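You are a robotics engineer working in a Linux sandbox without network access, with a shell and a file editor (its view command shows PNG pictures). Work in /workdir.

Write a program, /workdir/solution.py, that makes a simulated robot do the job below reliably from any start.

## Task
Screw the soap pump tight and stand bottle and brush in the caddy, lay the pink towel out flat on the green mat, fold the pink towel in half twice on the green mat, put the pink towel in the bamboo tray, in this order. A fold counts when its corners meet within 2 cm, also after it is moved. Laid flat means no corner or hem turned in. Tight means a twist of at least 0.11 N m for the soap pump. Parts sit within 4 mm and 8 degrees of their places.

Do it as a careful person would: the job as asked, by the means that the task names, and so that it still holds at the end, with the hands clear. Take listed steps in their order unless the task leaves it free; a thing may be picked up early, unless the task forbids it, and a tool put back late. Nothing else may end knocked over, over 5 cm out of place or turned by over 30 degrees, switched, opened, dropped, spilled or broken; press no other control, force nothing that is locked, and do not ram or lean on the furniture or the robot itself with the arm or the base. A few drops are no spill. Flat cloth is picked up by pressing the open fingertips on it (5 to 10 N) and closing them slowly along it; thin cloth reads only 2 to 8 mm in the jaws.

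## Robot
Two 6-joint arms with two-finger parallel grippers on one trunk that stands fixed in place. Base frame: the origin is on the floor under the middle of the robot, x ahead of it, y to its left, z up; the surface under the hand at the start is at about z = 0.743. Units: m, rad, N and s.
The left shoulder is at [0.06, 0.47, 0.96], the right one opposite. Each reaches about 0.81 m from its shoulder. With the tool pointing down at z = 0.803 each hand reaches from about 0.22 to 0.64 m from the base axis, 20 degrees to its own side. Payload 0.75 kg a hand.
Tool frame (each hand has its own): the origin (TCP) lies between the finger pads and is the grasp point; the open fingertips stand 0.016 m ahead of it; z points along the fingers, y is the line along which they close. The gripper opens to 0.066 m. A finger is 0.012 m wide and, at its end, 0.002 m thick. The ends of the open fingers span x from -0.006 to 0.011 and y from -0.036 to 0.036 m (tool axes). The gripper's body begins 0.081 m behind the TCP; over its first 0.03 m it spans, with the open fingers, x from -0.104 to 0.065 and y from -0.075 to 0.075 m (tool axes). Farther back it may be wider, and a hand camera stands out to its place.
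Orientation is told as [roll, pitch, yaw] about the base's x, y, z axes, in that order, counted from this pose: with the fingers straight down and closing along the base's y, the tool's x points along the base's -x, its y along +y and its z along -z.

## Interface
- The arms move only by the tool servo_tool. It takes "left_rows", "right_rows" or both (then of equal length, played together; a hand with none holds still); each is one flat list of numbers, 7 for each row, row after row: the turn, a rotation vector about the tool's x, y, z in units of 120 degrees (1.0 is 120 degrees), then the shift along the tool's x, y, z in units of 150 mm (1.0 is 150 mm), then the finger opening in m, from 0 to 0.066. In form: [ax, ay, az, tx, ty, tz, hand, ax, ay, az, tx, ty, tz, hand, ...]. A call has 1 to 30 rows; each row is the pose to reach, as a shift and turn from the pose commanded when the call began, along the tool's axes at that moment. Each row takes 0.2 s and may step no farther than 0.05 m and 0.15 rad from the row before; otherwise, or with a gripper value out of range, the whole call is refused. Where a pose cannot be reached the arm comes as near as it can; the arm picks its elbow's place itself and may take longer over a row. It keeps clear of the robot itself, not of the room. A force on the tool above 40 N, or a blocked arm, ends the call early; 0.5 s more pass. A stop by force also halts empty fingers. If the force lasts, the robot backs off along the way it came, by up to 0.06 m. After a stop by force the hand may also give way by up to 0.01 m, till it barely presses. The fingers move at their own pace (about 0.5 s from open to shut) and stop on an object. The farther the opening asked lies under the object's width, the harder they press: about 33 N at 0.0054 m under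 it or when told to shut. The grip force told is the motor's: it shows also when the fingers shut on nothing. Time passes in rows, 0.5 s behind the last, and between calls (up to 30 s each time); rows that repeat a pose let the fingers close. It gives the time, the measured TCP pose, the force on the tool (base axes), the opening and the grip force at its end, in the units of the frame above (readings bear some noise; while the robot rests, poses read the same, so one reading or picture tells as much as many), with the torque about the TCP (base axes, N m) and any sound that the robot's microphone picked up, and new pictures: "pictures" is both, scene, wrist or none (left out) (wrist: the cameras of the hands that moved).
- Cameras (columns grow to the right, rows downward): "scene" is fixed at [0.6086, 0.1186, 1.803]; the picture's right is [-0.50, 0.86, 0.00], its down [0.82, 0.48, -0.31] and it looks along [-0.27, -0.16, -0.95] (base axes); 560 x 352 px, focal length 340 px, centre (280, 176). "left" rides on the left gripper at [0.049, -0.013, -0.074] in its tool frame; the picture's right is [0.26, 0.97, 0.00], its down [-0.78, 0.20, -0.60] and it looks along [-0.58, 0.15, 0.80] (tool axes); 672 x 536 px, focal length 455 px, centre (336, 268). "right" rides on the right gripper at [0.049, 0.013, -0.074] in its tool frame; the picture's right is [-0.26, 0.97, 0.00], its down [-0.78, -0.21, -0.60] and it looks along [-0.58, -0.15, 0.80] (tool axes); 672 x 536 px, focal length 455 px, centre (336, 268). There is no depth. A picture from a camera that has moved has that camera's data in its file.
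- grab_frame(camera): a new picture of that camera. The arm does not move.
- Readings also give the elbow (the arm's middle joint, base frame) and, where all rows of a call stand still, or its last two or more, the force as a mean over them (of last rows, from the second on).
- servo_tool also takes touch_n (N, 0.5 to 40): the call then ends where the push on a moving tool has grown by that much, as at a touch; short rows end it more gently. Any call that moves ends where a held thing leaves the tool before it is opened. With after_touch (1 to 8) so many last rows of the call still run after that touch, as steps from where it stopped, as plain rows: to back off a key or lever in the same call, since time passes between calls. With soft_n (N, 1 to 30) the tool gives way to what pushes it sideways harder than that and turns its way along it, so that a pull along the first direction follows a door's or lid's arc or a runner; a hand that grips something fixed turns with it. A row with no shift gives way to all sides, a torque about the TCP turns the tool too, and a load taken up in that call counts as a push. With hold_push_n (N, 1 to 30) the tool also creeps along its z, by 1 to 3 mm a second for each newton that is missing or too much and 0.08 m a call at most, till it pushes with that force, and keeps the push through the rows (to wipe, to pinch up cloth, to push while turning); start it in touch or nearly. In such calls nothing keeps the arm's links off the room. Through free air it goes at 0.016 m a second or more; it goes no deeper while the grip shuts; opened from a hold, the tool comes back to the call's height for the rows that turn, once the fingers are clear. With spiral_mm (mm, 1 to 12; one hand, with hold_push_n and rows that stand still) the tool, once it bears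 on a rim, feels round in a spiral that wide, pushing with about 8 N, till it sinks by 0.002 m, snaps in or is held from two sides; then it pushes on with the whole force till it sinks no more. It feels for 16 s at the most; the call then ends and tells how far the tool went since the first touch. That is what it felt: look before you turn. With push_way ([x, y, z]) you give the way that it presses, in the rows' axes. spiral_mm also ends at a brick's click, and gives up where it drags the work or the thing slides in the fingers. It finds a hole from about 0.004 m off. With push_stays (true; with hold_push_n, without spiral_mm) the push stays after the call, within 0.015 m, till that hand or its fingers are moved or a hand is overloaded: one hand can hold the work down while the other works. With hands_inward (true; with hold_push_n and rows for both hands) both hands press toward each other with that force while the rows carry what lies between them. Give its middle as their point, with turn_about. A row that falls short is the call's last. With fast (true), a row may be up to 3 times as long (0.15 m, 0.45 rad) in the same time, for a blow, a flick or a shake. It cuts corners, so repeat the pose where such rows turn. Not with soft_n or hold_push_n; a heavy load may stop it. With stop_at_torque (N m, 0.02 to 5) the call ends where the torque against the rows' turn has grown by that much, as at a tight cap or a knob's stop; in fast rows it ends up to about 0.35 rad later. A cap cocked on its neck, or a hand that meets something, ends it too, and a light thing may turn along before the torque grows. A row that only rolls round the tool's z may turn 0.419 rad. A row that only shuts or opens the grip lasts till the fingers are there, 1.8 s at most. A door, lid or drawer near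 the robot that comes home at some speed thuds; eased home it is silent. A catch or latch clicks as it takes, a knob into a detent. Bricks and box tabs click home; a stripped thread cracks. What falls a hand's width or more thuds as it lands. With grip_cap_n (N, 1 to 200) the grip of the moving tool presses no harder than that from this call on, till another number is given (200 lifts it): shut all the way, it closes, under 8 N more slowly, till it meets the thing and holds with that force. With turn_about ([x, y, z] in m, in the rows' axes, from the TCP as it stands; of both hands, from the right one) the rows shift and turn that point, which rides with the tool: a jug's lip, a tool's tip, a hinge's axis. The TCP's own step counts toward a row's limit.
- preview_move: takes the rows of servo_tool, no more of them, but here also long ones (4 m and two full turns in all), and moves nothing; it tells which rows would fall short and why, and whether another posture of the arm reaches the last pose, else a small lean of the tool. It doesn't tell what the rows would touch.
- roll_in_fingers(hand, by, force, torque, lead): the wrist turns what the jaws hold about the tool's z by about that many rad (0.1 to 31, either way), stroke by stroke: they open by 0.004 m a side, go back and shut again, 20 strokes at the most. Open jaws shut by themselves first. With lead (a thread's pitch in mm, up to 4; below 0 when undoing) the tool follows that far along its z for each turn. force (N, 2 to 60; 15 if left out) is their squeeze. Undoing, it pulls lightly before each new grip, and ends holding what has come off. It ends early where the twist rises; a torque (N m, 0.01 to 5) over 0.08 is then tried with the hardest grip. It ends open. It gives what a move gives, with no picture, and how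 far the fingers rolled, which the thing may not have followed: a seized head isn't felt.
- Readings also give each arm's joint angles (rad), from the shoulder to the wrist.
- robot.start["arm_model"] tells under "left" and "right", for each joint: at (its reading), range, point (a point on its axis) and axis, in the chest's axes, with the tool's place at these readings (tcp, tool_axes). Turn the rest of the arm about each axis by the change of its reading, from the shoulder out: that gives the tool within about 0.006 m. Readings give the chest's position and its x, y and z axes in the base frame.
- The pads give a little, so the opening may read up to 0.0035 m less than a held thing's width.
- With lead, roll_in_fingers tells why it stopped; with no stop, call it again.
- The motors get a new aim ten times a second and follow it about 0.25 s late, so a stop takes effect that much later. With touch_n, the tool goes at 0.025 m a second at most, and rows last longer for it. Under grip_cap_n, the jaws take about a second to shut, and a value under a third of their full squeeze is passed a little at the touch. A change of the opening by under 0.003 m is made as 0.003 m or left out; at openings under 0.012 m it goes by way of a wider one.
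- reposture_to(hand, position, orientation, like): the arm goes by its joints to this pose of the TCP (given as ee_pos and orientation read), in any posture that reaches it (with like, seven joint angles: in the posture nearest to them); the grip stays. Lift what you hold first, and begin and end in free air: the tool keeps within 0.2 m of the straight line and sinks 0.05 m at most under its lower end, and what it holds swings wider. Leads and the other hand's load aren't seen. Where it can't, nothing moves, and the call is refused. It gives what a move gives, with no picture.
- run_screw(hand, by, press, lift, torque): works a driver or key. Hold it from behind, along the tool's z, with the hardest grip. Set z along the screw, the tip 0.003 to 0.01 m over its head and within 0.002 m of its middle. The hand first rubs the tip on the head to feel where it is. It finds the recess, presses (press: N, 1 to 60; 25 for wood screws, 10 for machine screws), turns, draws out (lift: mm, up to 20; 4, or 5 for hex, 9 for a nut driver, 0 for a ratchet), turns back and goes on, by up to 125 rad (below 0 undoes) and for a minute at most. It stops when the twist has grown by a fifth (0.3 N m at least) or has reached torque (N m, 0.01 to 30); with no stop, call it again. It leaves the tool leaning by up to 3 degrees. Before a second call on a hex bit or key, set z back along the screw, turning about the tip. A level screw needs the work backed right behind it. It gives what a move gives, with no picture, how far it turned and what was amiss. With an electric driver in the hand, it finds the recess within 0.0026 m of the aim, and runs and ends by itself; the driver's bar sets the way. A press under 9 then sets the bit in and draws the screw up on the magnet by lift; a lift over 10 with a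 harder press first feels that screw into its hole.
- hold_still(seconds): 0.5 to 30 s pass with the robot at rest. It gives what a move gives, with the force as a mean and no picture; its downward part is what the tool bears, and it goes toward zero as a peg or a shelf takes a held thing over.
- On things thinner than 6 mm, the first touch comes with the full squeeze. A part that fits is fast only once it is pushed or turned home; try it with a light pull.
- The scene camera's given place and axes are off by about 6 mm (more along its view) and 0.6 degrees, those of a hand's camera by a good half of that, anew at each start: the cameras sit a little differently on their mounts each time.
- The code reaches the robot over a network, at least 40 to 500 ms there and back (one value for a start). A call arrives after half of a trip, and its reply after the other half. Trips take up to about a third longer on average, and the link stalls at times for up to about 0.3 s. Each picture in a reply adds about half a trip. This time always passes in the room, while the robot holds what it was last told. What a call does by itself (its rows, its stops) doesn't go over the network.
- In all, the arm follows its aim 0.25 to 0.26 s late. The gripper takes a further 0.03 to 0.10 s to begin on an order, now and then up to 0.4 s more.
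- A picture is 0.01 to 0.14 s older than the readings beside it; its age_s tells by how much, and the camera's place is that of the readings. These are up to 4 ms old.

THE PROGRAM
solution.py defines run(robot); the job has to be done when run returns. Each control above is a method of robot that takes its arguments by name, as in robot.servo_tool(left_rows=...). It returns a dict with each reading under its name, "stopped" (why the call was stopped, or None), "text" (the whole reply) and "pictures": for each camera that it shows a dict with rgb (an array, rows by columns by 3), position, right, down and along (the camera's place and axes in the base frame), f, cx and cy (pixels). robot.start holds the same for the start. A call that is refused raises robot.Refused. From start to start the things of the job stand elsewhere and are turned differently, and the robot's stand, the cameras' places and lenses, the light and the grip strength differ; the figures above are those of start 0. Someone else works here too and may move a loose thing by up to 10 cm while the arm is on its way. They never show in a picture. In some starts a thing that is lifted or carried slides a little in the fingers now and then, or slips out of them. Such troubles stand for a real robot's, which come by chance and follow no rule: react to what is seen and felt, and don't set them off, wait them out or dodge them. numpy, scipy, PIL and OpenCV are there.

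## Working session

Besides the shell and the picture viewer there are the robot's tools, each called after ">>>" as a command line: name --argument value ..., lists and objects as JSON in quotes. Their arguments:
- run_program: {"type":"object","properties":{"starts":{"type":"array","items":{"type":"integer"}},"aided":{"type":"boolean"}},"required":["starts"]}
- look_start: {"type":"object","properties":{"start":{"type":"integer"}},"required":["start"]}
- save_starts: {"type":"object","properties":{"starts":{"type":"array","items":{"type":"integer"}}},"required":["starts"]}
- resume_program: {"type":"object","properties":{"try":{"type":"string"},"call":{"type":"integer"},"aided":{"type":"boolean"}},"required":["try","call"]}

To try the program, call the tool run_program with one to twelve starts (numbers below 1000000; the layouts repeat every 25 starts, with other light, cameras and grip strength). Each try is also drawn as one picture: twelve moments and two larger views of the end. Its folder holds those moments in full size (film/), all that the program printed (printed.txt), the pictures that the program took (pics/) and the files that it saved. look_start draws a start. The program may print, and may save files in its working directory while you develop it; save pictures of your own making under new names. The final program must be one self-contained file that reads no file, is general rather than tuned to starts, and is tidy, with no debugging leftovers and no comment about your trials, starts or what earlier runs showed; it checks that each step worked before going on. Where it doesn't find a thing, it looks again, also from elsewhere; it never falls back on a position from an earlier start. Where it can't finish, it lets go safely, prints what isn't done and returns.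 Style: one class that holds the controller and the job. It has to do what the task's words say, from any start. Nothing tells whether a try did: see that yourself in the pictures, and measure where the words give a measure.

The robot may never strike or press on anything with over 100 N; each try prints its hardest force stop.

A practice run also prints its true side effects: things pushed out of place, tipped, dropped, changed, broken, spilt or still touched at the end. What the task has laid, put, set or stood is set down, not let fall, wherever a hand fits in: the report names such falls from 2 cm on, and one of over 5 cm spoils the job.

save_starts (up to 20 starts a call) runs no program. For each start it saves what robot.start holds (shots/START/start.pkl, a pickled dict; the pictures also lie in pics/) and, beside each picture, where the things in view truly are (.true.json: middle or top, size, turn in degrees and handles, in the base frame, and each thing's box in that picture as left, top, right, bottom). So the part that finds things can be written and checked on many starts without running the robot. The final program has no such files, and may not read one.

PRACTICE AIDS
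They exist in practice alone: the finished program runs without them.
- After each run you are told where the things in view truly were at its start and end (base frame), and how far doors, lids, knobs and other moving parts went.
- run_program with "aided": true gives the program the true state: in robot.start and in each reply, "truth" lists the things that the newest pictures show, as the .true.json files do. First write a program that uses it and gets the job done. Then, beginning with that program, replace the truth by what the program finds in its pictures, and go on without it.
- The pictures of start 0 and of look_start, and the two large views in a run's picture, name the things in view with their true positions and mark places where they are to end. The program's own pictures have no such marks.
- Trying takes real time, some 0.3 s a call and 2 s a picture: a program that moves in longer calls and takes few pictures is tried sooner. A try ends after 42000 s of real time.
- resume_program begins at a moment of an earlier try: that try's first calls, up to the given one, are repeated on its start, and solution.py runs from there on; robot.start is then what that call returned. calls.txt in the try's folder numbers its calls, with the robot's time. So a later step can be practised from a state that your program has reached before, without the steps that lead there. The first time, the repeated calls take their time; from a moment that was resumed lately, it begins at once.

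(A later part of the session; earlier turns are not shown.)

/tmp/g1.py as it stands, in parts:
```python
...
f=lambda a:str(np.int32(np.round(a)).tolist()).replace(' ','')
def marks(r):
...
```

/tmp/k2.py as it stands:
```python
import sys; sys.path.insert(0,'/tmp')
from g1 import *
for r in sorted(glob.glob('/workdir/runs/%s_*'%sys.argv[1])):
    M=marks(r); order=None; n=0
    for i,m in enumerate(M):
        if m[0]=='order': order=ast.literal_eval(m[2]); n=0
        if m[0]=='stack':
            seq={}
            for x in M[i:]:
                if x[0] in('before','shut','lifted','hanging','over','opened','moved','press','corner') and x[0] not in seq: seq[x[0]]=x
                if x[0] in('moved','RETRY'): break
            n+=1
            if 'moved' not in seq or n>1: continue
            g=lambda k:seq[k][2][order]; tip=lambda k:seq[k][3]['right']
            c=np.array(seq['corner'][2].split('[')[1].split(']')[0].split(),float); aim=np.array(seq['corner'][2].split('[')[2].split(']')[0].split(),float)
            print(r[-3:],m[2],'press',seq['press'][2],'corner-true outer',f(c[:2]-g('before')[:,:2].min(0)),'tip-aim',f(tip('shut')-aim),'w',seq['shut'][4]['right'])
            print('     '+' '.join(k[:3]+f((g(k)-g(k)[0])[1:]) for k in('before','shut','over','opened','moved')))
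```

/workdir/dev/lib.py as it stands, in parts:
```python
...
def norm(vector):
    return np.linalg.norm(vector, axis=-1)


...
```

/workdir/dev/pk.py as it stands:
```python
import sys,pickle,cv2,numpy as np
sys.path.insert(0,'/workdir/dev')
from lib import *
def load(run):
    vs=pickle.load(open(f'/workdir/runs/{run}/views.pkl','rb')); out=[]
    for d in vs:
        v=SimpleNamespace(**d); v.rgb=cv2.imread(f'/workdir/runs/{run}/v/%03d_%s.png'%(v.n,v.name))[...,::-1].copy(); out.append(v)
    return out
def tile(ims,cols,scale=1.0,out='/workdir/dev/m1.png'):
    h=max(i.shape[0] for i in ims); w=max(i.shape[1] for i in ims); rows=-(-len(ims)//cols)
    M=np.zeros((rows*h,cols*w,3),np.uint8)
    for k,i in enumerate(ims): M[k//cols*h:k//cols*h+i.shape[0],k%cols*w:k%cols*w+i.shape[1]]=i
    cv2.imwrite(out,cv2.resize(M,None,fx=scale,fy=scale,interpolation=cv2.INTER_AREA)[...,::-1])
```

```bash
cd /workdir/dev; cat /tmp/k1.py; python3 /tmp/k1.py 025 | cut -c1-250; python3 /tmp/k2.py 025 | cut -c1-250
```

```text
import sys; sys.path.insert(0,'/tmp')
from g1 import *
rows=[]
for r in sorted(glob.glob('/workdir/runs/%s_*'%sys.argv[1])):
    M=marks(r); order=None; n=0
    for i,m in enumerate(M):
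        if m[0]=='order': order=ast.literal_eval(m[2]); n=0
        if m[0]=='stack':
            seq={}
            for x in M[i:]:
                if x[0] in('before','shut','lifted','hanging','over','opened','moved','press') and x[0] not in seq: seq[x[0]]=x
                if x[0] in('moved','RETRY'): break
            if 'moved' not in seq: continue
            g=lambda k:seq[k][2][order]; tip=lambda k:seq[k][3]['right']
            tray=tip('over')[1]<-250; R=np.array([[0,1,0],[-1,0,0],[0,0,1.]]) if tray else np.eye(3)
            B=g('before'); E=(g('moved')-g('moved')[0])@R.T; d=E-(B-B[0]); mx=lambda C:np.linalg.norm(C[:,None,:2]-C[:,:2],axis=2).max()
            rows.append((m[2],n,r[-3:]+' n%d %s w%4.1f %3.0f->%3.0f d %s | before-tip %s shut %s lifted %s'%(n,'T' if tray else ' ',seq['lifted'][4]['right'],mx(B),mx(E),f(d[1:,:2]),f((B-tip('shut'))[:,:2]),f(g('shut')-tip('shut')),f((g('lifted')-tip('lifted'))[0])))); n+=1
last=None
for k,n,s in sorted(rows):
    if k!=last: print(k); last=k
    print('  ',s)
('edge', 0.028, 0.6, 0.4)
   101 n0   w11.5  16-> 17 d [[-1,-13],[-2,-16],[-5,-18]] | before-tip [[-25,-54],[-29,-51],[-22,-51],[-13,-52]] shut [[-22,-7,-1],[-24,-17,3],[-19,-22,31],[-9,-16,37]] lifted [-22,-7,0]
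   102 n0   w 8.6   8-> 26 d [[-2,-3],[-2,-19],[-7,-26]] | before-tip [[-33,-51],[-28,-57],[-30,-58],[-27,-51]] shut [[-28,-12,8],[-23,-14,2],[-26,-21,32],[-24,-13,35]] lifted [-28,-12,8]
   121 n0   w12.2  14-> 19 d [[-2,-6],[-2,-10],[-7,-7]] | before-tip [[-28,-51],[-18,-52],[-24,-58],[-26,-44]] shut [[-28,-14,-6],[-18,-11,4],[-20,-27,36],[-24,-8,36]] lifted [-29,-11,-6]
   122 n0   w11.1  15-> 18 d [[-4,-14],[-5,-14],[-13,-19]] | before-tip [[-26,-54],[-28,-53],[-22,-58],[-13,-52]] shut [[-17,-11,-3],[-19,-20,-2],[-18,-24,30],[-12,-13,36]] lifted [-18,-10,-4]
   104 n2   w13.0  21-> 15 d [[-1,-5],[2,-6],[-4,-8]] | before-tip [[-28,-38],[-31,-34],[-36,-39],[-22,-24]] shut [[-22,-12,20],[-24,-9,26],[-23,-11,35],[-16,3,31]] lifted [-22,-12,21]
   119 n2   w16.3  17-> 24 d [[-5,1],[-2,0],[-8,5]] | before-tip [[-22,-38],[-33,-31],[-27,-47],[-38,-44]] shut [[-15,-6,-1],[-31,0,14],[-20,-13,17],[-31,7,38]] lifted [-16,-6,0]
   120 n2   w10.1  17-> 22 d [[-3,-5],[-4,-6],[-9,-7]] | before-tip [[-31,-37],[-31,-35],[-37,-51],[-34,-40]] shut [[-26,-11,3],[-25,-11,10],[-27,-17,23],[-28,-3,28]] lifted [-26,-11,4]
   124 n2   w13.3  15-> 23 d [[-7,6],[-7,1],[-10,-3]] | before-tip [[-39,-56],[-38,-52],[-34,-63],[-34,-66]] shut [[-35,-28,11],[-29,-15,26],[-25,-18,21],[-29,-20,29]] lifted [-35,-27,10]
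   123 n3 T w13.6  26-> 30 d [[5,-3],[8,-3],[5,-8]] | before-tip [[-36,-30],[-34,-42],[-34,-56],[-42,-48]] shut [[-26,-5,5],[-22,-6,-1],[-20,-8,-3],[-30,-18,34]] lifted [-26,-4,4]
('squeeze', 0.026, 0.5, 0)
   103 n0   w 7.4  21-> 28 d [[-7,-1],[-4,1],[-2,4]] | before-tip [[-23,-10],[-24,-15],[-21,-7],[-10,1]] shut [[-11,-13,-1],[-15,-14,26],[-9,-8,29],[4,1,47]] lifted [-10,-13,0]
   104 n0   w 8.2  17-> 26 d [[2,2],[-5,5],[-1,22]] | before-tip [[-15,-1],[-16,-3],[-10,-14],[0,-9]] shut [[-7,-5,9],[-10,-2,15],[-9,-9,21],[0,6,46]] lifted [-6,-5,9]
   119 n0   w 7.0  11-> 11 d [[-11,6],[-13,5],[-16,0]] | before-tip [[-16,-6],[-15,-9],[-8,-14],[-11,-7]] shut [[-7,-11,1],[-11,-6,13],[-7,-7,17],[-10,-6,28]] lifted [-8,-10,1]
   120 n0   w 7.0  11-> 18 d [[-1,-3],[-3,-9],[-7,-5]] | before-tip [[-22,-14],[-19,-8],[-22,-19],[-19,-11]] shut [[-17,-8,5],[-13,-5,12],[-18,-14,14],[-15,-6,30]] lifted [-13,-10,6]
   124 n0   w 9.7  10-> 13 d [[-6,6],[-3,-1],[-3,-5]] | before-tip [[-20,-18],[-12,-15],[-12,-20],[-10,-16]] shut [[-21,-11,6],[-9,-9,16],[-7,-15,17],[-6,-16,23]] lifted [-21,-10,6]
   123 n1   w 8.7  19-> 18 d [[-8,3],[-9,2],[-9,-1]] | before-tip [[-19,-3],[-15,-13],[-15,-22],[-21,-9]] shut [[-15,-7,3],[-16,-10,6],[-18,-18,13],[-18,-8,30]] lifted [-16,-7,4]
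   101 n2   w10.1  15-> 21 d [[2,-2],[0,-4],[-1,-6]] | before-tip [[-13,2],[-17,-7],[-17,-9],[-15,-13]] shut [[-6,-5,4],[-14,-10,16],[-16,-9,32],[-12,-11,37]] lifted [-6,-5,5]
   102 n2   w 7.0  26-> 34 d [[-5,2],[-4,-2],[-5,-6]] | before-tip [[0,-2],[-2,-19],[-9,-21],[-20,-19]] shut [[0,2,6],[-3,-12,18],[-10,-13,25],[-24,-11,26]] lifted [0,0,5]
   122 n2   w10.0  16-> 18 d [[3,-1],[1,-3],[1,-5]] | before-tip [[-3,-6],[-14,-12],[-14,-17],[-16,-14]] shut [[-1,-9,0],[-12,-14,10],[-15,-16,16],[-18,-13,27]] lifted [0,-9,0]
('squeeze', 0.03, 0.5, 0)
   123 n0   w 8.3  13-> 19 d [[-2,-6],[-3,-8],[-8,-4]] | before-tip [[-27,-13],[-21,-17],[-20,-24],[-21,-15]] shut [[-19,-9,7],[-18,-13,4],[-18,-18,11],[-17,-8,29]] lifted [-18,-9,7]
   101 n1   w11.2  17-> 15 d [[1,1],[-5,2],[-9,1]] | before-tip [[-15,-7],[-20,-17],[-14,-20],[-8,-23]] shut [[-10,-13,5],[-17,-14,13],[-19,-14,29],[-12,-15,35]] lifted [-10,-14,6]
   102 n1   w11.5  26-> 26 d [[-5,-8],[-10,7],[-19,9]] | before-tip [[-25,4],[-22,-5],[-24,-22],[-26,-22]] shut [[-15,-11,3],[-18,-22,5],[-24,-24,17],[-34,-16,25]] lifted [-14,-12,3]
   121 n1   w 9.3  19-> 17 d [[3,2],[0,0],[1,-10]] | before-tip [[-21,-2],[-13,-8],[-18,-18],[-26,-2]] shut [[-12,-6,4],[-7,-8,9],[-15,-16,12],[-21,-2,25]] lifted [-12,-4,4]
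   122 n1   w 9.2  18-> 16 d [[-5,7],[-10,7],[-13,9]] | before-tip [[-13,0],[-19,-13],[-14,-18],[-13,-17]] shut [[-4,-11,8],[-17,-14,15],[-16,-18,22],[-17,-11,37]] lifted [-4,-10,8]
   104 n3 T w10.0  15-> 18 d [[-1,-2],[-4,-4],[-4,-1]] | before-tip [[-12,-4],[-16,-4],[-18,-10],[-10,2]] shut [[-11,-4,3],[-16,-2,6],[-23,-6,21],[-10,4,33]] lifted [-11,-5,3]
   119 n3 T w 8.3  24-> 32 d [[-2,-2],[-10,3],[-7,-6]] | before-tip [[2,-7],[-14,1],[-4,-16],[-22,-8]] shut [[4,1,3],[-2,-1,3],[-8,-8,18],[-16,-4,14]] lifted [4,1,2]
   120 n3 T w 7.6  22-> 27 d [[-3,6],[-10,5],[-13,1]] | before-tip [[-14,10],[-17,6],[-24,-10],[-26,0]] shut [[3,-2,4],[-3,-2,10],[-23,-10,18],[-18,-4,12]] lifted [4,-2,4]
   124 n3 T w 9.7  23-> 34 d [[6,-10],[0,-12],[-10,-17]] | before-tip [[-20,0],[-26,10],[-22,-6],[-25,-13]] shut [[-4,-8,3],[-4,-5,6],[-10,-13,10],[-27,-20,24]] lifted [-4,-7,2]
('squeeze', 0.034, 0.5, 0)
   100 n0   w10.8  11->200 d [[-159,-124],[-160,-126],[-164,-125]] | before-tip [[-20,-28],[-20,-24],[-20,-21],[-16,-18]] shut [[-18,-27,-7],[-18,-22,8],[-16,-17,13],[-20,-12,16]] lifted [-27,-36,-40]
   101 n0   w12.2   9->200 d [[-120,-158],[-117,-162],[-122,-166]] | before-tip [[-23,-20],[-21,-21],[-17,-22],[-14,-19]] shut [[-31,-20,0],[-26,-18,11],[-17,-22,16],[-14,-19,27]] lifted [-34,-21,-23]
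   105 n0   w10.3  12->203 d [[-144,-144],[-145,-146],[-158,-146]] | before-tip [[-23,-24],[-25,-19],[-21,-22],[-16,-14]] shut [[-25,-20,-7],[-19,-12,12],[-10,-24,14],[-5,-19,27]] lifted [-25,-13,-24]
   121 n0   w 8.6  16->208 d [[-168,-116],[-168,-120],[-177,-117]] | before-tip [[-24,-13],[-28,-10],[-19,-23],[-15,-11]] shut [[-28,-10,-1],[-18,-6,20],[-10,-21,20],[-12,-3,37]] lifted [-32,-16,-26]
   124 n0   w 9.4  25->219 d [[-87,-178],[-75,-206],[-76,-214]] | before-tip [[-19,-26],[-9,-30],[-26,-18],[-28,-14]] shut [[-29,-13,-5],[-12,-21,6],[-18,-18,5],[-23,-11,16]] lifted [-29,-19,-28]
   103 n1   w11.2  28-> 21 d [[3,-7],[3,-9],[-1,-14]] | before-tip [[-28,-24],[-36,-30],[-30,-20],[-18,-9]] shut [[-26,-21,7],[-28,-33,17],[-22,-20,32],[-16,-11,43]] lifted [-26,-21,8]
   104 n1   w11.0  26-> 21 d [[-4,4],[-8,7],[-8,0]] | before-tip [[-30,-10],[-29,-10],[-30,-18],[-16,4]] shut [[-20,-14,7],[-24,-8,11],[-31,-12,22],[-7,0,50]] lifted [-20,-13,7]
   119 n1   w11.2  11-> 17 d [[-1,4],[0,-6],[-5,-5]] | before-tip [[-6,-20],[-16,-17],[-11,-23],[-17,-21]] shut [[-14,-9,2],[-20,-9,14],[-13,-19,28],[-22,-17,32]] lifted [-13,-9,3]
   120 n1   w 8.3  18-> 17 d [[-2,-1],[-3,0],[1,-1]] | before-tip [[-24,-4],[-22,-1],[-27,-18],[-28,-6]] shut [[-15,-9,3],[-15,-6,13],[-21,-21,26],[-15,-6,39]] lifted [-15,-10,4]
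   124 n1   w 9.7  13-> 15 d [[-1,-5],[0,-4],[-2,-7]] | before-tip [[-20,-21],[-18,-12],[-15,-24],[-13,-24]] shut [[-17,-21,9],[-17,-9,34],[-16,-18,32],[-15,-20,41]] lifted [-17,-20,9]
   123 n2   w10.0  18-> 26 d [[5,-5],[6,-9],[4,-11]] | before-tip [[-16,-7],[-20,-14],[-21,-24],[-27,-14]] shut [[-15,-5,3],[-19,-9,7],[-22,-21,14],[-24,-15,33]] lifted [-15,-5,3]
   102 n3 T w 9.0  34-> 41 d [[5,-5],[4,-6],[-2,-8]] | before-tip [[-10,-7],[-17,-22],[-23,-28],[-35,-30]] shut [[-8,-8,2],[-20,-16,16],[-28,-20,22],[-39,-23,26]] lifted [-8,-8,2]
   122 n3 T w10.8  18-> 19 d [[-1,3],[-1,2],[-1,-1]] | before-tip [[-5,-12],[-13,-19],[-15,-26],[-17,-25]] shut [[-5,-6,0],[-17,-15,13],[-17,-19,20],[-20,-19,29]] lifted [-2,-10,-2]
100 ('squeeze', 0.034, 0.5, 0) press [9.1] rise [-2.1] [[-1.0, 0.9, 11.2]] corner-true outer [-3,2] tip-aim [-1,3,10] w 51.2
     bef[[-1,4,7],[0,7,13],[4,10,19]] shu[[0,5,15],[3,10,20],[-1,15,23]] ove[[-164,-119,8],[-160,-110,21],[-161,-106,25]] ope[[-160,-120,-1],[-160,-119,8],[-160,-115,14]] mov[[-160,-120,-1],[-160,-119,8],[-160,-115,14]]
101 ('squeeze', 0.034, 0.5, 0) press [9.9] rise [-2.] [[3.2, 1.9, 11.9]] corner-true outer [-3,1] tip-aim [2,-2,10] w 12.6
     bef[[2,-1,6],[6,-2,12],[9,1,23]] shu[[5,2,11],[14,-2,16],[17,1,27]] ove[[-124,-152,17],[-114,-156,23],[-112,-152,35]] ope[[-118,-159,6],[-111,-164,12],[-113,-165,24]] mov[[-118,-159,6],[-111,-164,12],[-113,-165,24]]
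101 ('edge', 0.028, 0.6, 0.4) press [1.5] rise [-2.5] [[-0.2, 0.1, 4.0]] corner-true outer [1,0] tip-aim [1,-1,-1] w 11.5
     bef[[-4,3,9],[3,3,14],[12,2,23]] shu[[-2,-10,4],[3,-15,32],[13,-9,38]] ove[[-4,-10,7],[2,-16,35],[11,-9,42]] ope[[-5,-10,4],[1,-13,9],[7,-16,23]] mov[[-5,-10,4],[1,-13,9],[7,-16,23]]
102 ('edge', 0.028, 0.6, 0.4) press [2.7] rise [-2.6] [[0.8, 0.2, 5.3]] corner-true outer [2,4] tip-aim [3,-1,0] w 9.0
     bef[[5,-6,2],[3,-7,8],[6,0,16]] shu[[5,-2,-6],[2,-9,24],[4,-1,27]] ove[[4,-2,4],[4,-10,35],[4,-2,36]] ope[[3,-9,-9],[1,-26,6],[-1,-26,16]] mov[[3,-9,-9],[1,-26,6],[-1,-26,16]]
103 ('squeeze', 0.026, 0.5, 0) press [3.9] rise [-2.] [[-0.6, 1.1, 5.9]] corner-true outer [-2,1] tip-aim [8,-4,4] w 7.8
     bef[[-1,-5,7],[2,3,18],[13,11,23]] shu[[-4,-1,27],[2,5,30],[15,14,48]] ove[[-5,0,26],[3,6,30],[29,35,55]] ope[[-8,-6,10],[-2,4,23],[11,15,39]] mov[[-8,-6,10],[-2,4,23],[11,15,39]]
104 ('squeeze', 0.026, 0.5, 0) press [-0.9] rise [-1.9] [[-0.6, -1.2, 0.9]] corner-true outer [-3,-5] tip-aim [1,-1,-1] w 8.3
     bef[[-1,-2,5],[5,-13,13],[15,-8,25]] shu[[-3,3,6],[-2,-4,12],[7,11,37]] ove[[-3,3,5],[-1,-3,13],[23,28,37]] ope[[1,0,6],[0,-8,13],[14,14,34]] mov[[1,0,6],[0,-8,13],[14,14,34]]
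105 ('squeeze', 0.034, 0.5, 0) press [8.3] rise [-2.] [[-1.7, 2.1, 10.3]] corner-true outer [-4,2] tip-aim [6,-2,10] w 10.6
     bef[[-2,5,7],[2,2,13],[7,10,19]] shu[[6,8,19],[15,-4,21],[20,1,34]] ove[[-150,-128,1],[-140,-140,6],[-136,-136,20]] ope[[-145,-140,-8],[-142,-145,-3],[-149,-138,13]] mov[[-146,-139,-8],[-143,-144,-3],[-151,-136,11]]
119 ('squeeze', 0.026, 0.5, 0) press [6.4] rise [-2.1] [[-1.2, 3.8, 8.5]] corner-true outer [-2,-2] tip-aim [0,-3,3] w 7.4
     bef[[1,-3,6],[8,-8,12],[5,-1,20]] shu[[-4,5,12],[0,4,16],[-3,5,27]] ove[[-5,4,11],[-1,4,15],[-2,5,26]] ope[[-10,3,11],[-5,-2,19],[-11,0,30]] mov[[-10,3,10],[-5,-3,19],[-11,-1,29]]
120 ('squeeze', 0.026, 0.5, 0) press [-0.1] rise [-2.] [[-1.6, -0.1, 1.8]] corner-true outer [2,2] tip-aim [2,-1,0] w 36.7
     bef[[3,6,6],[0,-5,11],[3,3,23]] shu[[4,3,7],[-1,-6,9],[2,2,25]] ove[[3,3,9],[-2,-9,14],[4,4,31]] ope[[2,3,7],[-3,-14,12],[-4,-2,21]] mov[[2,3,7],[-3,-14,12],[-4,-2,21]]
121 ('squeeze', 0.034, 0.5, 0) press [5.1] rise [-2.] [[-1.9, 1.5, 7.1]] corner-true outer [1,-1] tip-aim [3,0,5] w 9.0
     bef[[-4,3,5],[5,-10,20],[9,2,21]] shu[[10,4,21],[18,-11,21],[16,7,38]] ove[[-168,-114,26],[-161,-129,24],[-162,-110,42]] ope[[-172,-113,11],[-163,-130,17],[-168,-115,34]] mov[[-172,-113,11],[-163,-130,17],[-168,-115,34]]
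121 ('edge', 0.028, 0.6, 0.4) press [0.6] rise [-2.5] [[0.9, 2.2, 3.1]] corner-true outer [1,0] tip-aim [-1,3,0] w 12.2
     bef[[10,-1,8],[5,-7,20],[2,7,19]] shu[[11,3,9],[8,-13,42],[4,6,41]] ove[[8,2,17],[5,-15,50],[0,2,48]] ope[[8,-7,4],[3,-17,7],[-5,0,15]] mov[[8,-7,4],[3,-17,7],[-5,0,15]]
122 ('edge', 0.028, 0.6, 0.4) press [3.] rise [-2.5] [[-1.2, 0.5, 5.5]] corner-true outer [-4,2] tip-aim [5,1,3] w 11.1
     bef[[-2,1,6],[4,-4,11],[13,2,26]] shu[[-2,-9,1],[-1,-13,33],[5,-2,39]] ove[[-3,-9,3],[-2,-14,38],[4,-2,42]] ope[[-6,-13,0],[-1,-18,4],[0,-17,26]] mov[[-6,-13,0],[-1,-18,4],[0,-17,26]]
123 ('squeeze', 0.03, 0.5, 0) press [5.4] rise [-2.1] [[0.7, 3.6, 7.5]] corner-true outer [4,2] tip-aim [2,0,3] w 8.7
     bef[[6,-4,6],[7,-11,12],[6,-2,21]] shu[[1,-4,-3],[1,-9,4],[2,1,22]] ove[[1,-4,-3],[1,-8,3],[2,2,22]] ope[[4,-10,7],[4,-19,9],[-2,-4,22]] mov[[4,-10,7],[4,-19,9],[-2,-6,22]]
124 ('squeeze', 0.026, 0.5, 0) press [6.1] rise [-2.] [[-1.8, -0.2, 8.1]] corner-true outer [-3,2] tip-aim [5,-1,7] w 10.1
     bef[[8,3,4],[8,-2,12],[10,2,24]] shu[[12,2,10],[14,-4,11],[15,-5,17]] ove[[12,0,12],[15,-6,13],[17,-5,21]] ope[[2,9,14],[5,-2,16],[7,-3,26]] mov[[2,9,14],[5,-3,17],[7,-3,26]]
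124 ('squeeze', 0.034, 0.5, 0) press [7.4] rise [-2.2] [[0.0, 1.2, 9.5]] corner-true outer [-2,7] tip-aim [6,-1,9] w 9.7
     bef[[10,-4,6],[-7,8,2],[-9,12,20]] shu[[17,-8,11],[11,-5,10],[6,2,21]] ove[[-72,-190,3],[-71,-200,10],[-75,-196,24]] ope[[-85,-182,-2],[-81,-197,1],[-84,-201,9]] mov[[-77,-182,0],[-82,-198,4],[-85,-202,12]]
```

```bash
cd /workdir/dev; cat /tmp/g1.py; cat /tmp/c.py; cat > /tmp/k3.py <<'EOF'
import sys; sys.path.insert(0,'/tmp')
from g1 import *
rows=[]
for r in sorted(glob.glob('/workdir/runs/025_*')):
    M=marks(r); order=None; n=0; f2=False
    for i,m in enumerate(M):
        if m[0]=='order': order=ast.literal_eval(m[2]); n=0; f2=False
        if m[0]=='FOLD2': f2=True
        if m[0]=='gap' and f2 and M[i+1][0]=='check':
            k=int(m[2].split()[1]); v=np.array(ast.literal_eval(m[2][m[2].index('['):])[:2]); C=M[i+1][2][order]
            mx=np.linalg.norm(C[:,None,:2]-C[:,:2],axis=2).max()
            print(r[-3:],'n',n,'view',k,'true %2.0f'%mx,'seen',f((v[0]-v[1])[:2]),'%2.0f'%np.linalg.norm((v[0]-v[1])[:2]),'top err',f(v[0,:2]-C[3,:2]),'rel L4',f((C-C[3])[:3,:2]),'z',f(C[:,2]-743)); n+=1
EOF
python3 /tmp/k3.py
```

```text
import re,glob,sys,ast,numpy as np
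f=lambda a:str(np.int32(np.round(a)).tolist()).replace(' ','')
def marks(r):
    out=[]
    for l in open(r+'/log.txt'):
        m=re.match(r'\[ *([\d.]+)\] (\S+) ?(.*)',l)
        if not m: continue
        if m[2].startswith('@'):
            C,T,W=ast.literal_eval(m[3]); out.append((m[2][1:],float(m[1]),np.array(C),{h:np.array(t) for h,t in T.items()},W))
        else: out.append((m[2],float(m[1]),m[3]))
    return out
if __name__=='__main__':
  for r in sorted(glob.glob('/workdir/runs/%s_*'%sys.argv[1])):
    M=marks(r); order=None
    for i,m in enumerate(M):
        if m[0]=='order': order=ast.literal_eval(m[2])
        if m[0]=='shift' and m[2].startswith('2'):
            chk=[x for x in M[:i] if x[0]=='check'][-1]; seq=[]
            for x in M[i:]:
                if x[0] in('shut','lifted','over','pinned','opened','check'): seq.append(x)
                if x[0]=='check': break
            if len(seq)<6: continue
            sh=ast.literal_eval(m[2][m[2].index('{'):]); print(r[-3:],m[2][2:m[2].index('{')])
            for h,t,b in (('left',2,3),('right',1,0)):
                C0=chk[2][order]; s=''
                for x in seq:
                    C=x[2][order]
                    s+=' %s T%s B%s'%(x[0][:3],f(np.r_[(C[t]-C0[t])[:2],C[t,2]-743]),f(np.r_[(C[b]-C0[b])[:2],C[b,2]-743])) if x[0] in('shut','over','opened','check') else ''
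                print('   ',h[0],'want',f(sh[h]),'z0',f(C0[[t,b],2]-743),'w',seq[1][4][h],s)
import sys; sys.path.insert(0,"/workdir/dev")
from pk import *
# c.py cols crop scale run:n,n,n ... crops round the true corners
cols,crop,sc=int(sys.argv[1]),int(sys.argv[2]),float(sys.argv[3]); ims=[]
for a in sys.argv[4:]:
    run,ns=a.split(':'); r='/workdir/runs/'+run.replace('_','_start'); V=pickle.load(open(r+'/views.pkl','rb'))
    for n in map(int,ns.split(',')):
        v=SimpleNamespace(**V[n]); im=cv2.imread(r+'/v/%03d_%s.png'%(v.n,v.name))[...,::-1].copy(); im=np.clip(im*(200/v.white),0,255).astype(np.uint8)
        T=[x for x in (v.truth or []) if x['name']=='pink towel']; c=np.array([336,268.])
        if T:
            C=np.array(T[0]['own_corners']); P=project(v,C[np.argsort(C[:,2])]); c=np.median(P,0)
            for p,k in zip(P,[(0,0,255),(0,200,200),(255,255,0),(255,255,255)]): cv2.circle(im,tuple(np.int32(p)),2,k,-1)
        im=cv2.getRectSubPix(im,(crop,crop),tuple(map(float,c)))
        cv2.putText(im,f'{run[4:]} n{v.n}',(5,16),0,.5,(255,255,0),1); ims.append(im)
tile(ims,cols,sc)
100 n 0 view 83 true 11 seen [0,10] 10 top err [-8,2] rel L4 [[-4,-10],[-5,-6],[-4,-3]] z [3,10,16,22]
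101 n 0 view 55 true  9 seen [9,4] 10 top err [-3,1] rel L4 [[-9,-1],[-7,-2],[-3,-3]] z [7,13,19,30]
101 n 0 view 137 true 16 seen [14,2] 14 top err [-1,0] rel L4 [[-12,-2],[-16,1],[-9,1]] z [3,12,17,26]
101 n 1 view 153 true 17 seen [13,0] 13 top err [-1,1] rel L4 [[-7,16],[-12,6],[-6,3]] z [7,11,16,30]
101 n 2 view 168 true 15 seen [9,1]  9 top err [1,0] rel L4 [[2,15],[-2,6],[-2,4]] z [3,13,22,28]
101 n 3 view 184 true 21 seen [3,2]  4 top err [-2,0] rel L4 [[3,21],[1,10],[-1,6]] z [3,15,24,28]
102 n 0 view 62 true  8 seen [9,6] 10 top err [5,3] rel L4 [[-6,0],[-1,-6],[-3,-7]] z [8,10,16,24]
102 n 1 view 78 true 26 seen [0,0]  0 top err [3,3] rel L4 [[1,26],[4,17],[2,0]] z [12,3,18,28]
102 n 2 view 93 true 26 seen [1,5]  5 top err [3,6] rel L4 [[20,17],[18,0],[11,-2]] z [6,11,17,19]
102 n 3 view 109 true 34 seen [8,2]  8 top err [18,7] rel L4 [[25,23],[18,8],[12,2]] z [3,15,21,25]
103 n 0 view 106 true 21 seen [15,20] 25 top err [-1,4] rel L4 [[-13,-11],[-14,-16],[-11,-8]] z [3,10,21,26]
103 n 1 view 122 true 28 seen [13,17] 21 top err [-2,6] rel L4 [[-11,-15],[-19,-21],[-13,-11]] z [5,15,28,44]
103 n 2 view 137 true 21 seen [15,-2] 15 top err [2,4] rel L4 [[-10,-1],[-15,-14],[-9,-6]] z [8,21,35,45]
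104 n 0 view 63 true 17 seen [18,5] 18 top err [-1,-5] rel L4 [[-15,8],[-16,6],[-10,-5]] z [3,8,16,28]
104 n 1 view 79 true 26 seen [12,21] 24 top err [-2,-3] rel L4 [[-14,-14],[-13,-14],[-14,-22]] z [7,13,20,41]
104 n 2 view 94 true 21 seen [10,20] 22 top err [-2,-6] rel L4 [[-6,-14],[-9,-10],[-14,-15]] z [7,11,17,33]
104 n 3 view 110 true 15 seen [12,16] 19 top err [-2,-4] rel L4 [[-2,-6],[-6,-7],[-8,-13]] z [3,8,15,25]
105 n 0 view 69 true 12 seen [7,10] 12 top err [-6,2] rel L4 [[-7,-10],[-9,-5],[-5,-8]] z [3,10,16,22]
119 n 0 view 76 true 11 seen [6,9] 11 top err [-2,0] rel L4 [[-5,1],[-4,-2],[3,-7]] z [3,9,15,23]
119 n 1 view 92 true 11 seen [0,4]  4 top err [-1,-2] rel L4 [[11,1],[1,4],[6,-2]] z [3,13,22,32]
119 n 2 view 107 true 17 seen [2,8]  8 top err [0,2] rel L4 [[16,6],[5,13],[11,-3]] z [3,8,20,28]
119 n 3 view 123 true 24 seen [2,5]  6 top err [-2,-2] rel L4 [[24,1],[8,9],[17,-8]] z [3,6,12,14]
120 n 0 view 80 true 11 seen [1,6]  6 top err [0,0] rel L4 [[-3,-3],[0,3],[-3,-8]] z [3,9,14,26]
120 n 1 view 96 true 18 seen [2,14] 14 top err [0,1] rel L4 [[4,2],[6,5],[1,-12]] z [4,11,16,25]
120 n 2 view 111 true 17 seen [2,14] 15 top err [1,2] rel L4 [[3,3],[3,5],[-3,-11]] z [4,11,20,28]
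120 n 3 view 127 true 22 seen [5,9] 11 top err [2,0] rel L4 [[12,10],[9,7],[2,-10]] z [3,8,11,20]
121 n 0 view 60 true 16 seen [13,15] 20 top err [1,2] rel L4 [[-9,-2],[-13,1],[-4,-12]] z [3,8,23,24]
121 n 0 view 148 true 14 seen [1,16] 16 top err [0,2] rel L4 [[-2,-7],[8,-8],[3,-14]] z [3,11,23,22]
121 n 1 view 164 true 19 seen [3,16] 17 top err [2,1] rel L4 [[5,0],[13,-7],[8,-17]] z [3,7,10,18]
121 n 2 view 179 true 17 seen [2,10] 11 top err [1,0] rel L4 [[4,10],[15,5],[7,-7]] z [7,7,11,25]
122 n 0 view 68 true 15 seen [15,6] 16 top err [-4,2] rel L4 [[-13,-2],[-15,-1],[-9,-6]] z [3,9,14,29]
122 n 1 view 84 true 18 seen [4,-1]  4 top err [-9,0] rel L4 [[0,17],[-6,4],[-1,-1]] z [3,3,7,29]
122 n 2 view 99 true 16 seen [2,6]  6 top err [-4,2] rel L4 [[13,8],[2,2],[2,-3]] z [3,11,16,25]
122 n 3 view 115 true 18 seen [9,-1]  9 top err [0,1] rel L4 [[12,13],[4,6],[2,-1]] z [3,8,14,23]
123 n 0 view 98 true 13 seen [7,9] 11 top err [5,2] rel L4 [[-6,2],[0,-2],[1,-9]] z [3,9,15,24]
123 n 1 view 114 true 19 seen [1,16] 17 top err [4,2] rel L4 [[2,6],[6,-4],[6,-13]] z [4,11,13,26]
123 n 2 view 129 true 18 seen [2,12] 12 top err [3,2] rel L4 [[11,7],[7,0],[6,-10]] z [3,12,13,26]
123 n 3 view 145 true 26 seen [9,2] 10 top err [11,0] rel L4 [[7,18],[8,6],[8,-8]] z [5,10,11,26]
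124 n 0 view 54 true 10 seen [8,3]  9 top err [-4,1] rel L4 [[-10,-2],[-2,1],[-2,-4]] z [5,9,17,29]
124 n 1 view 70 true 13 seen [12,0] 12 top err [1,0] rel L4 [[-7,3],[-5,12],[-2,0]] z [9,23,26,35]
124 n 2 view 85 true 15 seen [6,1]  6 top err [4,19] rel L4 [[-5,10],[-4,14],[0,3]] z [9,27,27,36]
124 n 3 view 101 true 23 seen [2,0]  2 top err [0,-1] rel L4 [[5,13],[-1,23],[3,7]] z [3,20,16,19]
124 n 0 view 178 true 25 seen [1,10] 10 top err [-2,1] rel L4 [[9,-12],[19,-16],[2,-4]] z [6,12,8,26]
```

```bash
cd /workdir/dev; cat pk.py; cat > /tmp/k4.py <<'EOF'
import sys,glob,pickle,numpy as np
out=[]
for r in sorted(glob.glob('/workdir/runs/025_*')):
    V=pickle.load(open(r+'/views.pkl','rb'))
    ns=[v['n'] for v in V if v['name']=='right' and -0.6<v['axes'][2,2]<-0.35 and v['position'][2]<.92 and v['width']['right']>.06 and v['axes'][1,2]>.8]
    if ns: out.append('025_%s:%s'%(r[-3:],','.join(map(str,ns))))
print(' '.join(out))
EOF
python3 /tmp/k4.py; python3 /tmp/c.py 6 230 1.0 $(python3 /tmp/k4.py)
```

```text
import sys,pickle,cv2,numpy as np
sys.path.insert(0,'/workdir/dev')
from lib import *
def load(run):
    vs=pickle.load(open(f'/workdir/runs/{run}/views.pkl','rb')); out=[]
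    for d in vs:
        v=SimpleNamespace(**d); v.rgb=cv2.imread(f'/workdir/runs/{run}/v/%03d_%s.png'%(v.n,v.name))[...,::-1].copy(); out.append(v)
    return out
def tile(ims,cols,scale=1.0,out='/workdir/dev/m1.png'):
    h=max(i.shape[0] for i in ims); w=max(i.shape[1] for i in ims); rows=-(-len(ims)//cols)
    M=np.zeros((rows*h,cols*w,3),np.uint8)
    for k,i in enumerate(ims): M[k//cols*h:k//cols*h+i.shape[0],k%cols*w:k%cols*w+i.shape[1]]=i
    cv2.imwrite(out,cv2.resize(M,None,fx=scale,fy=scale,interpolation=cv2.INTER_AREA)[...,::-1])
025_100:82 025_101:54,136,152 025_102:61,77 025_103:105,121 025_104:62,78 025_105:68 025_119:75,91 025_120:79,95 025_121:59,147,163 025_122:67,83 025_123:97,113 025_124:53,69,177
```

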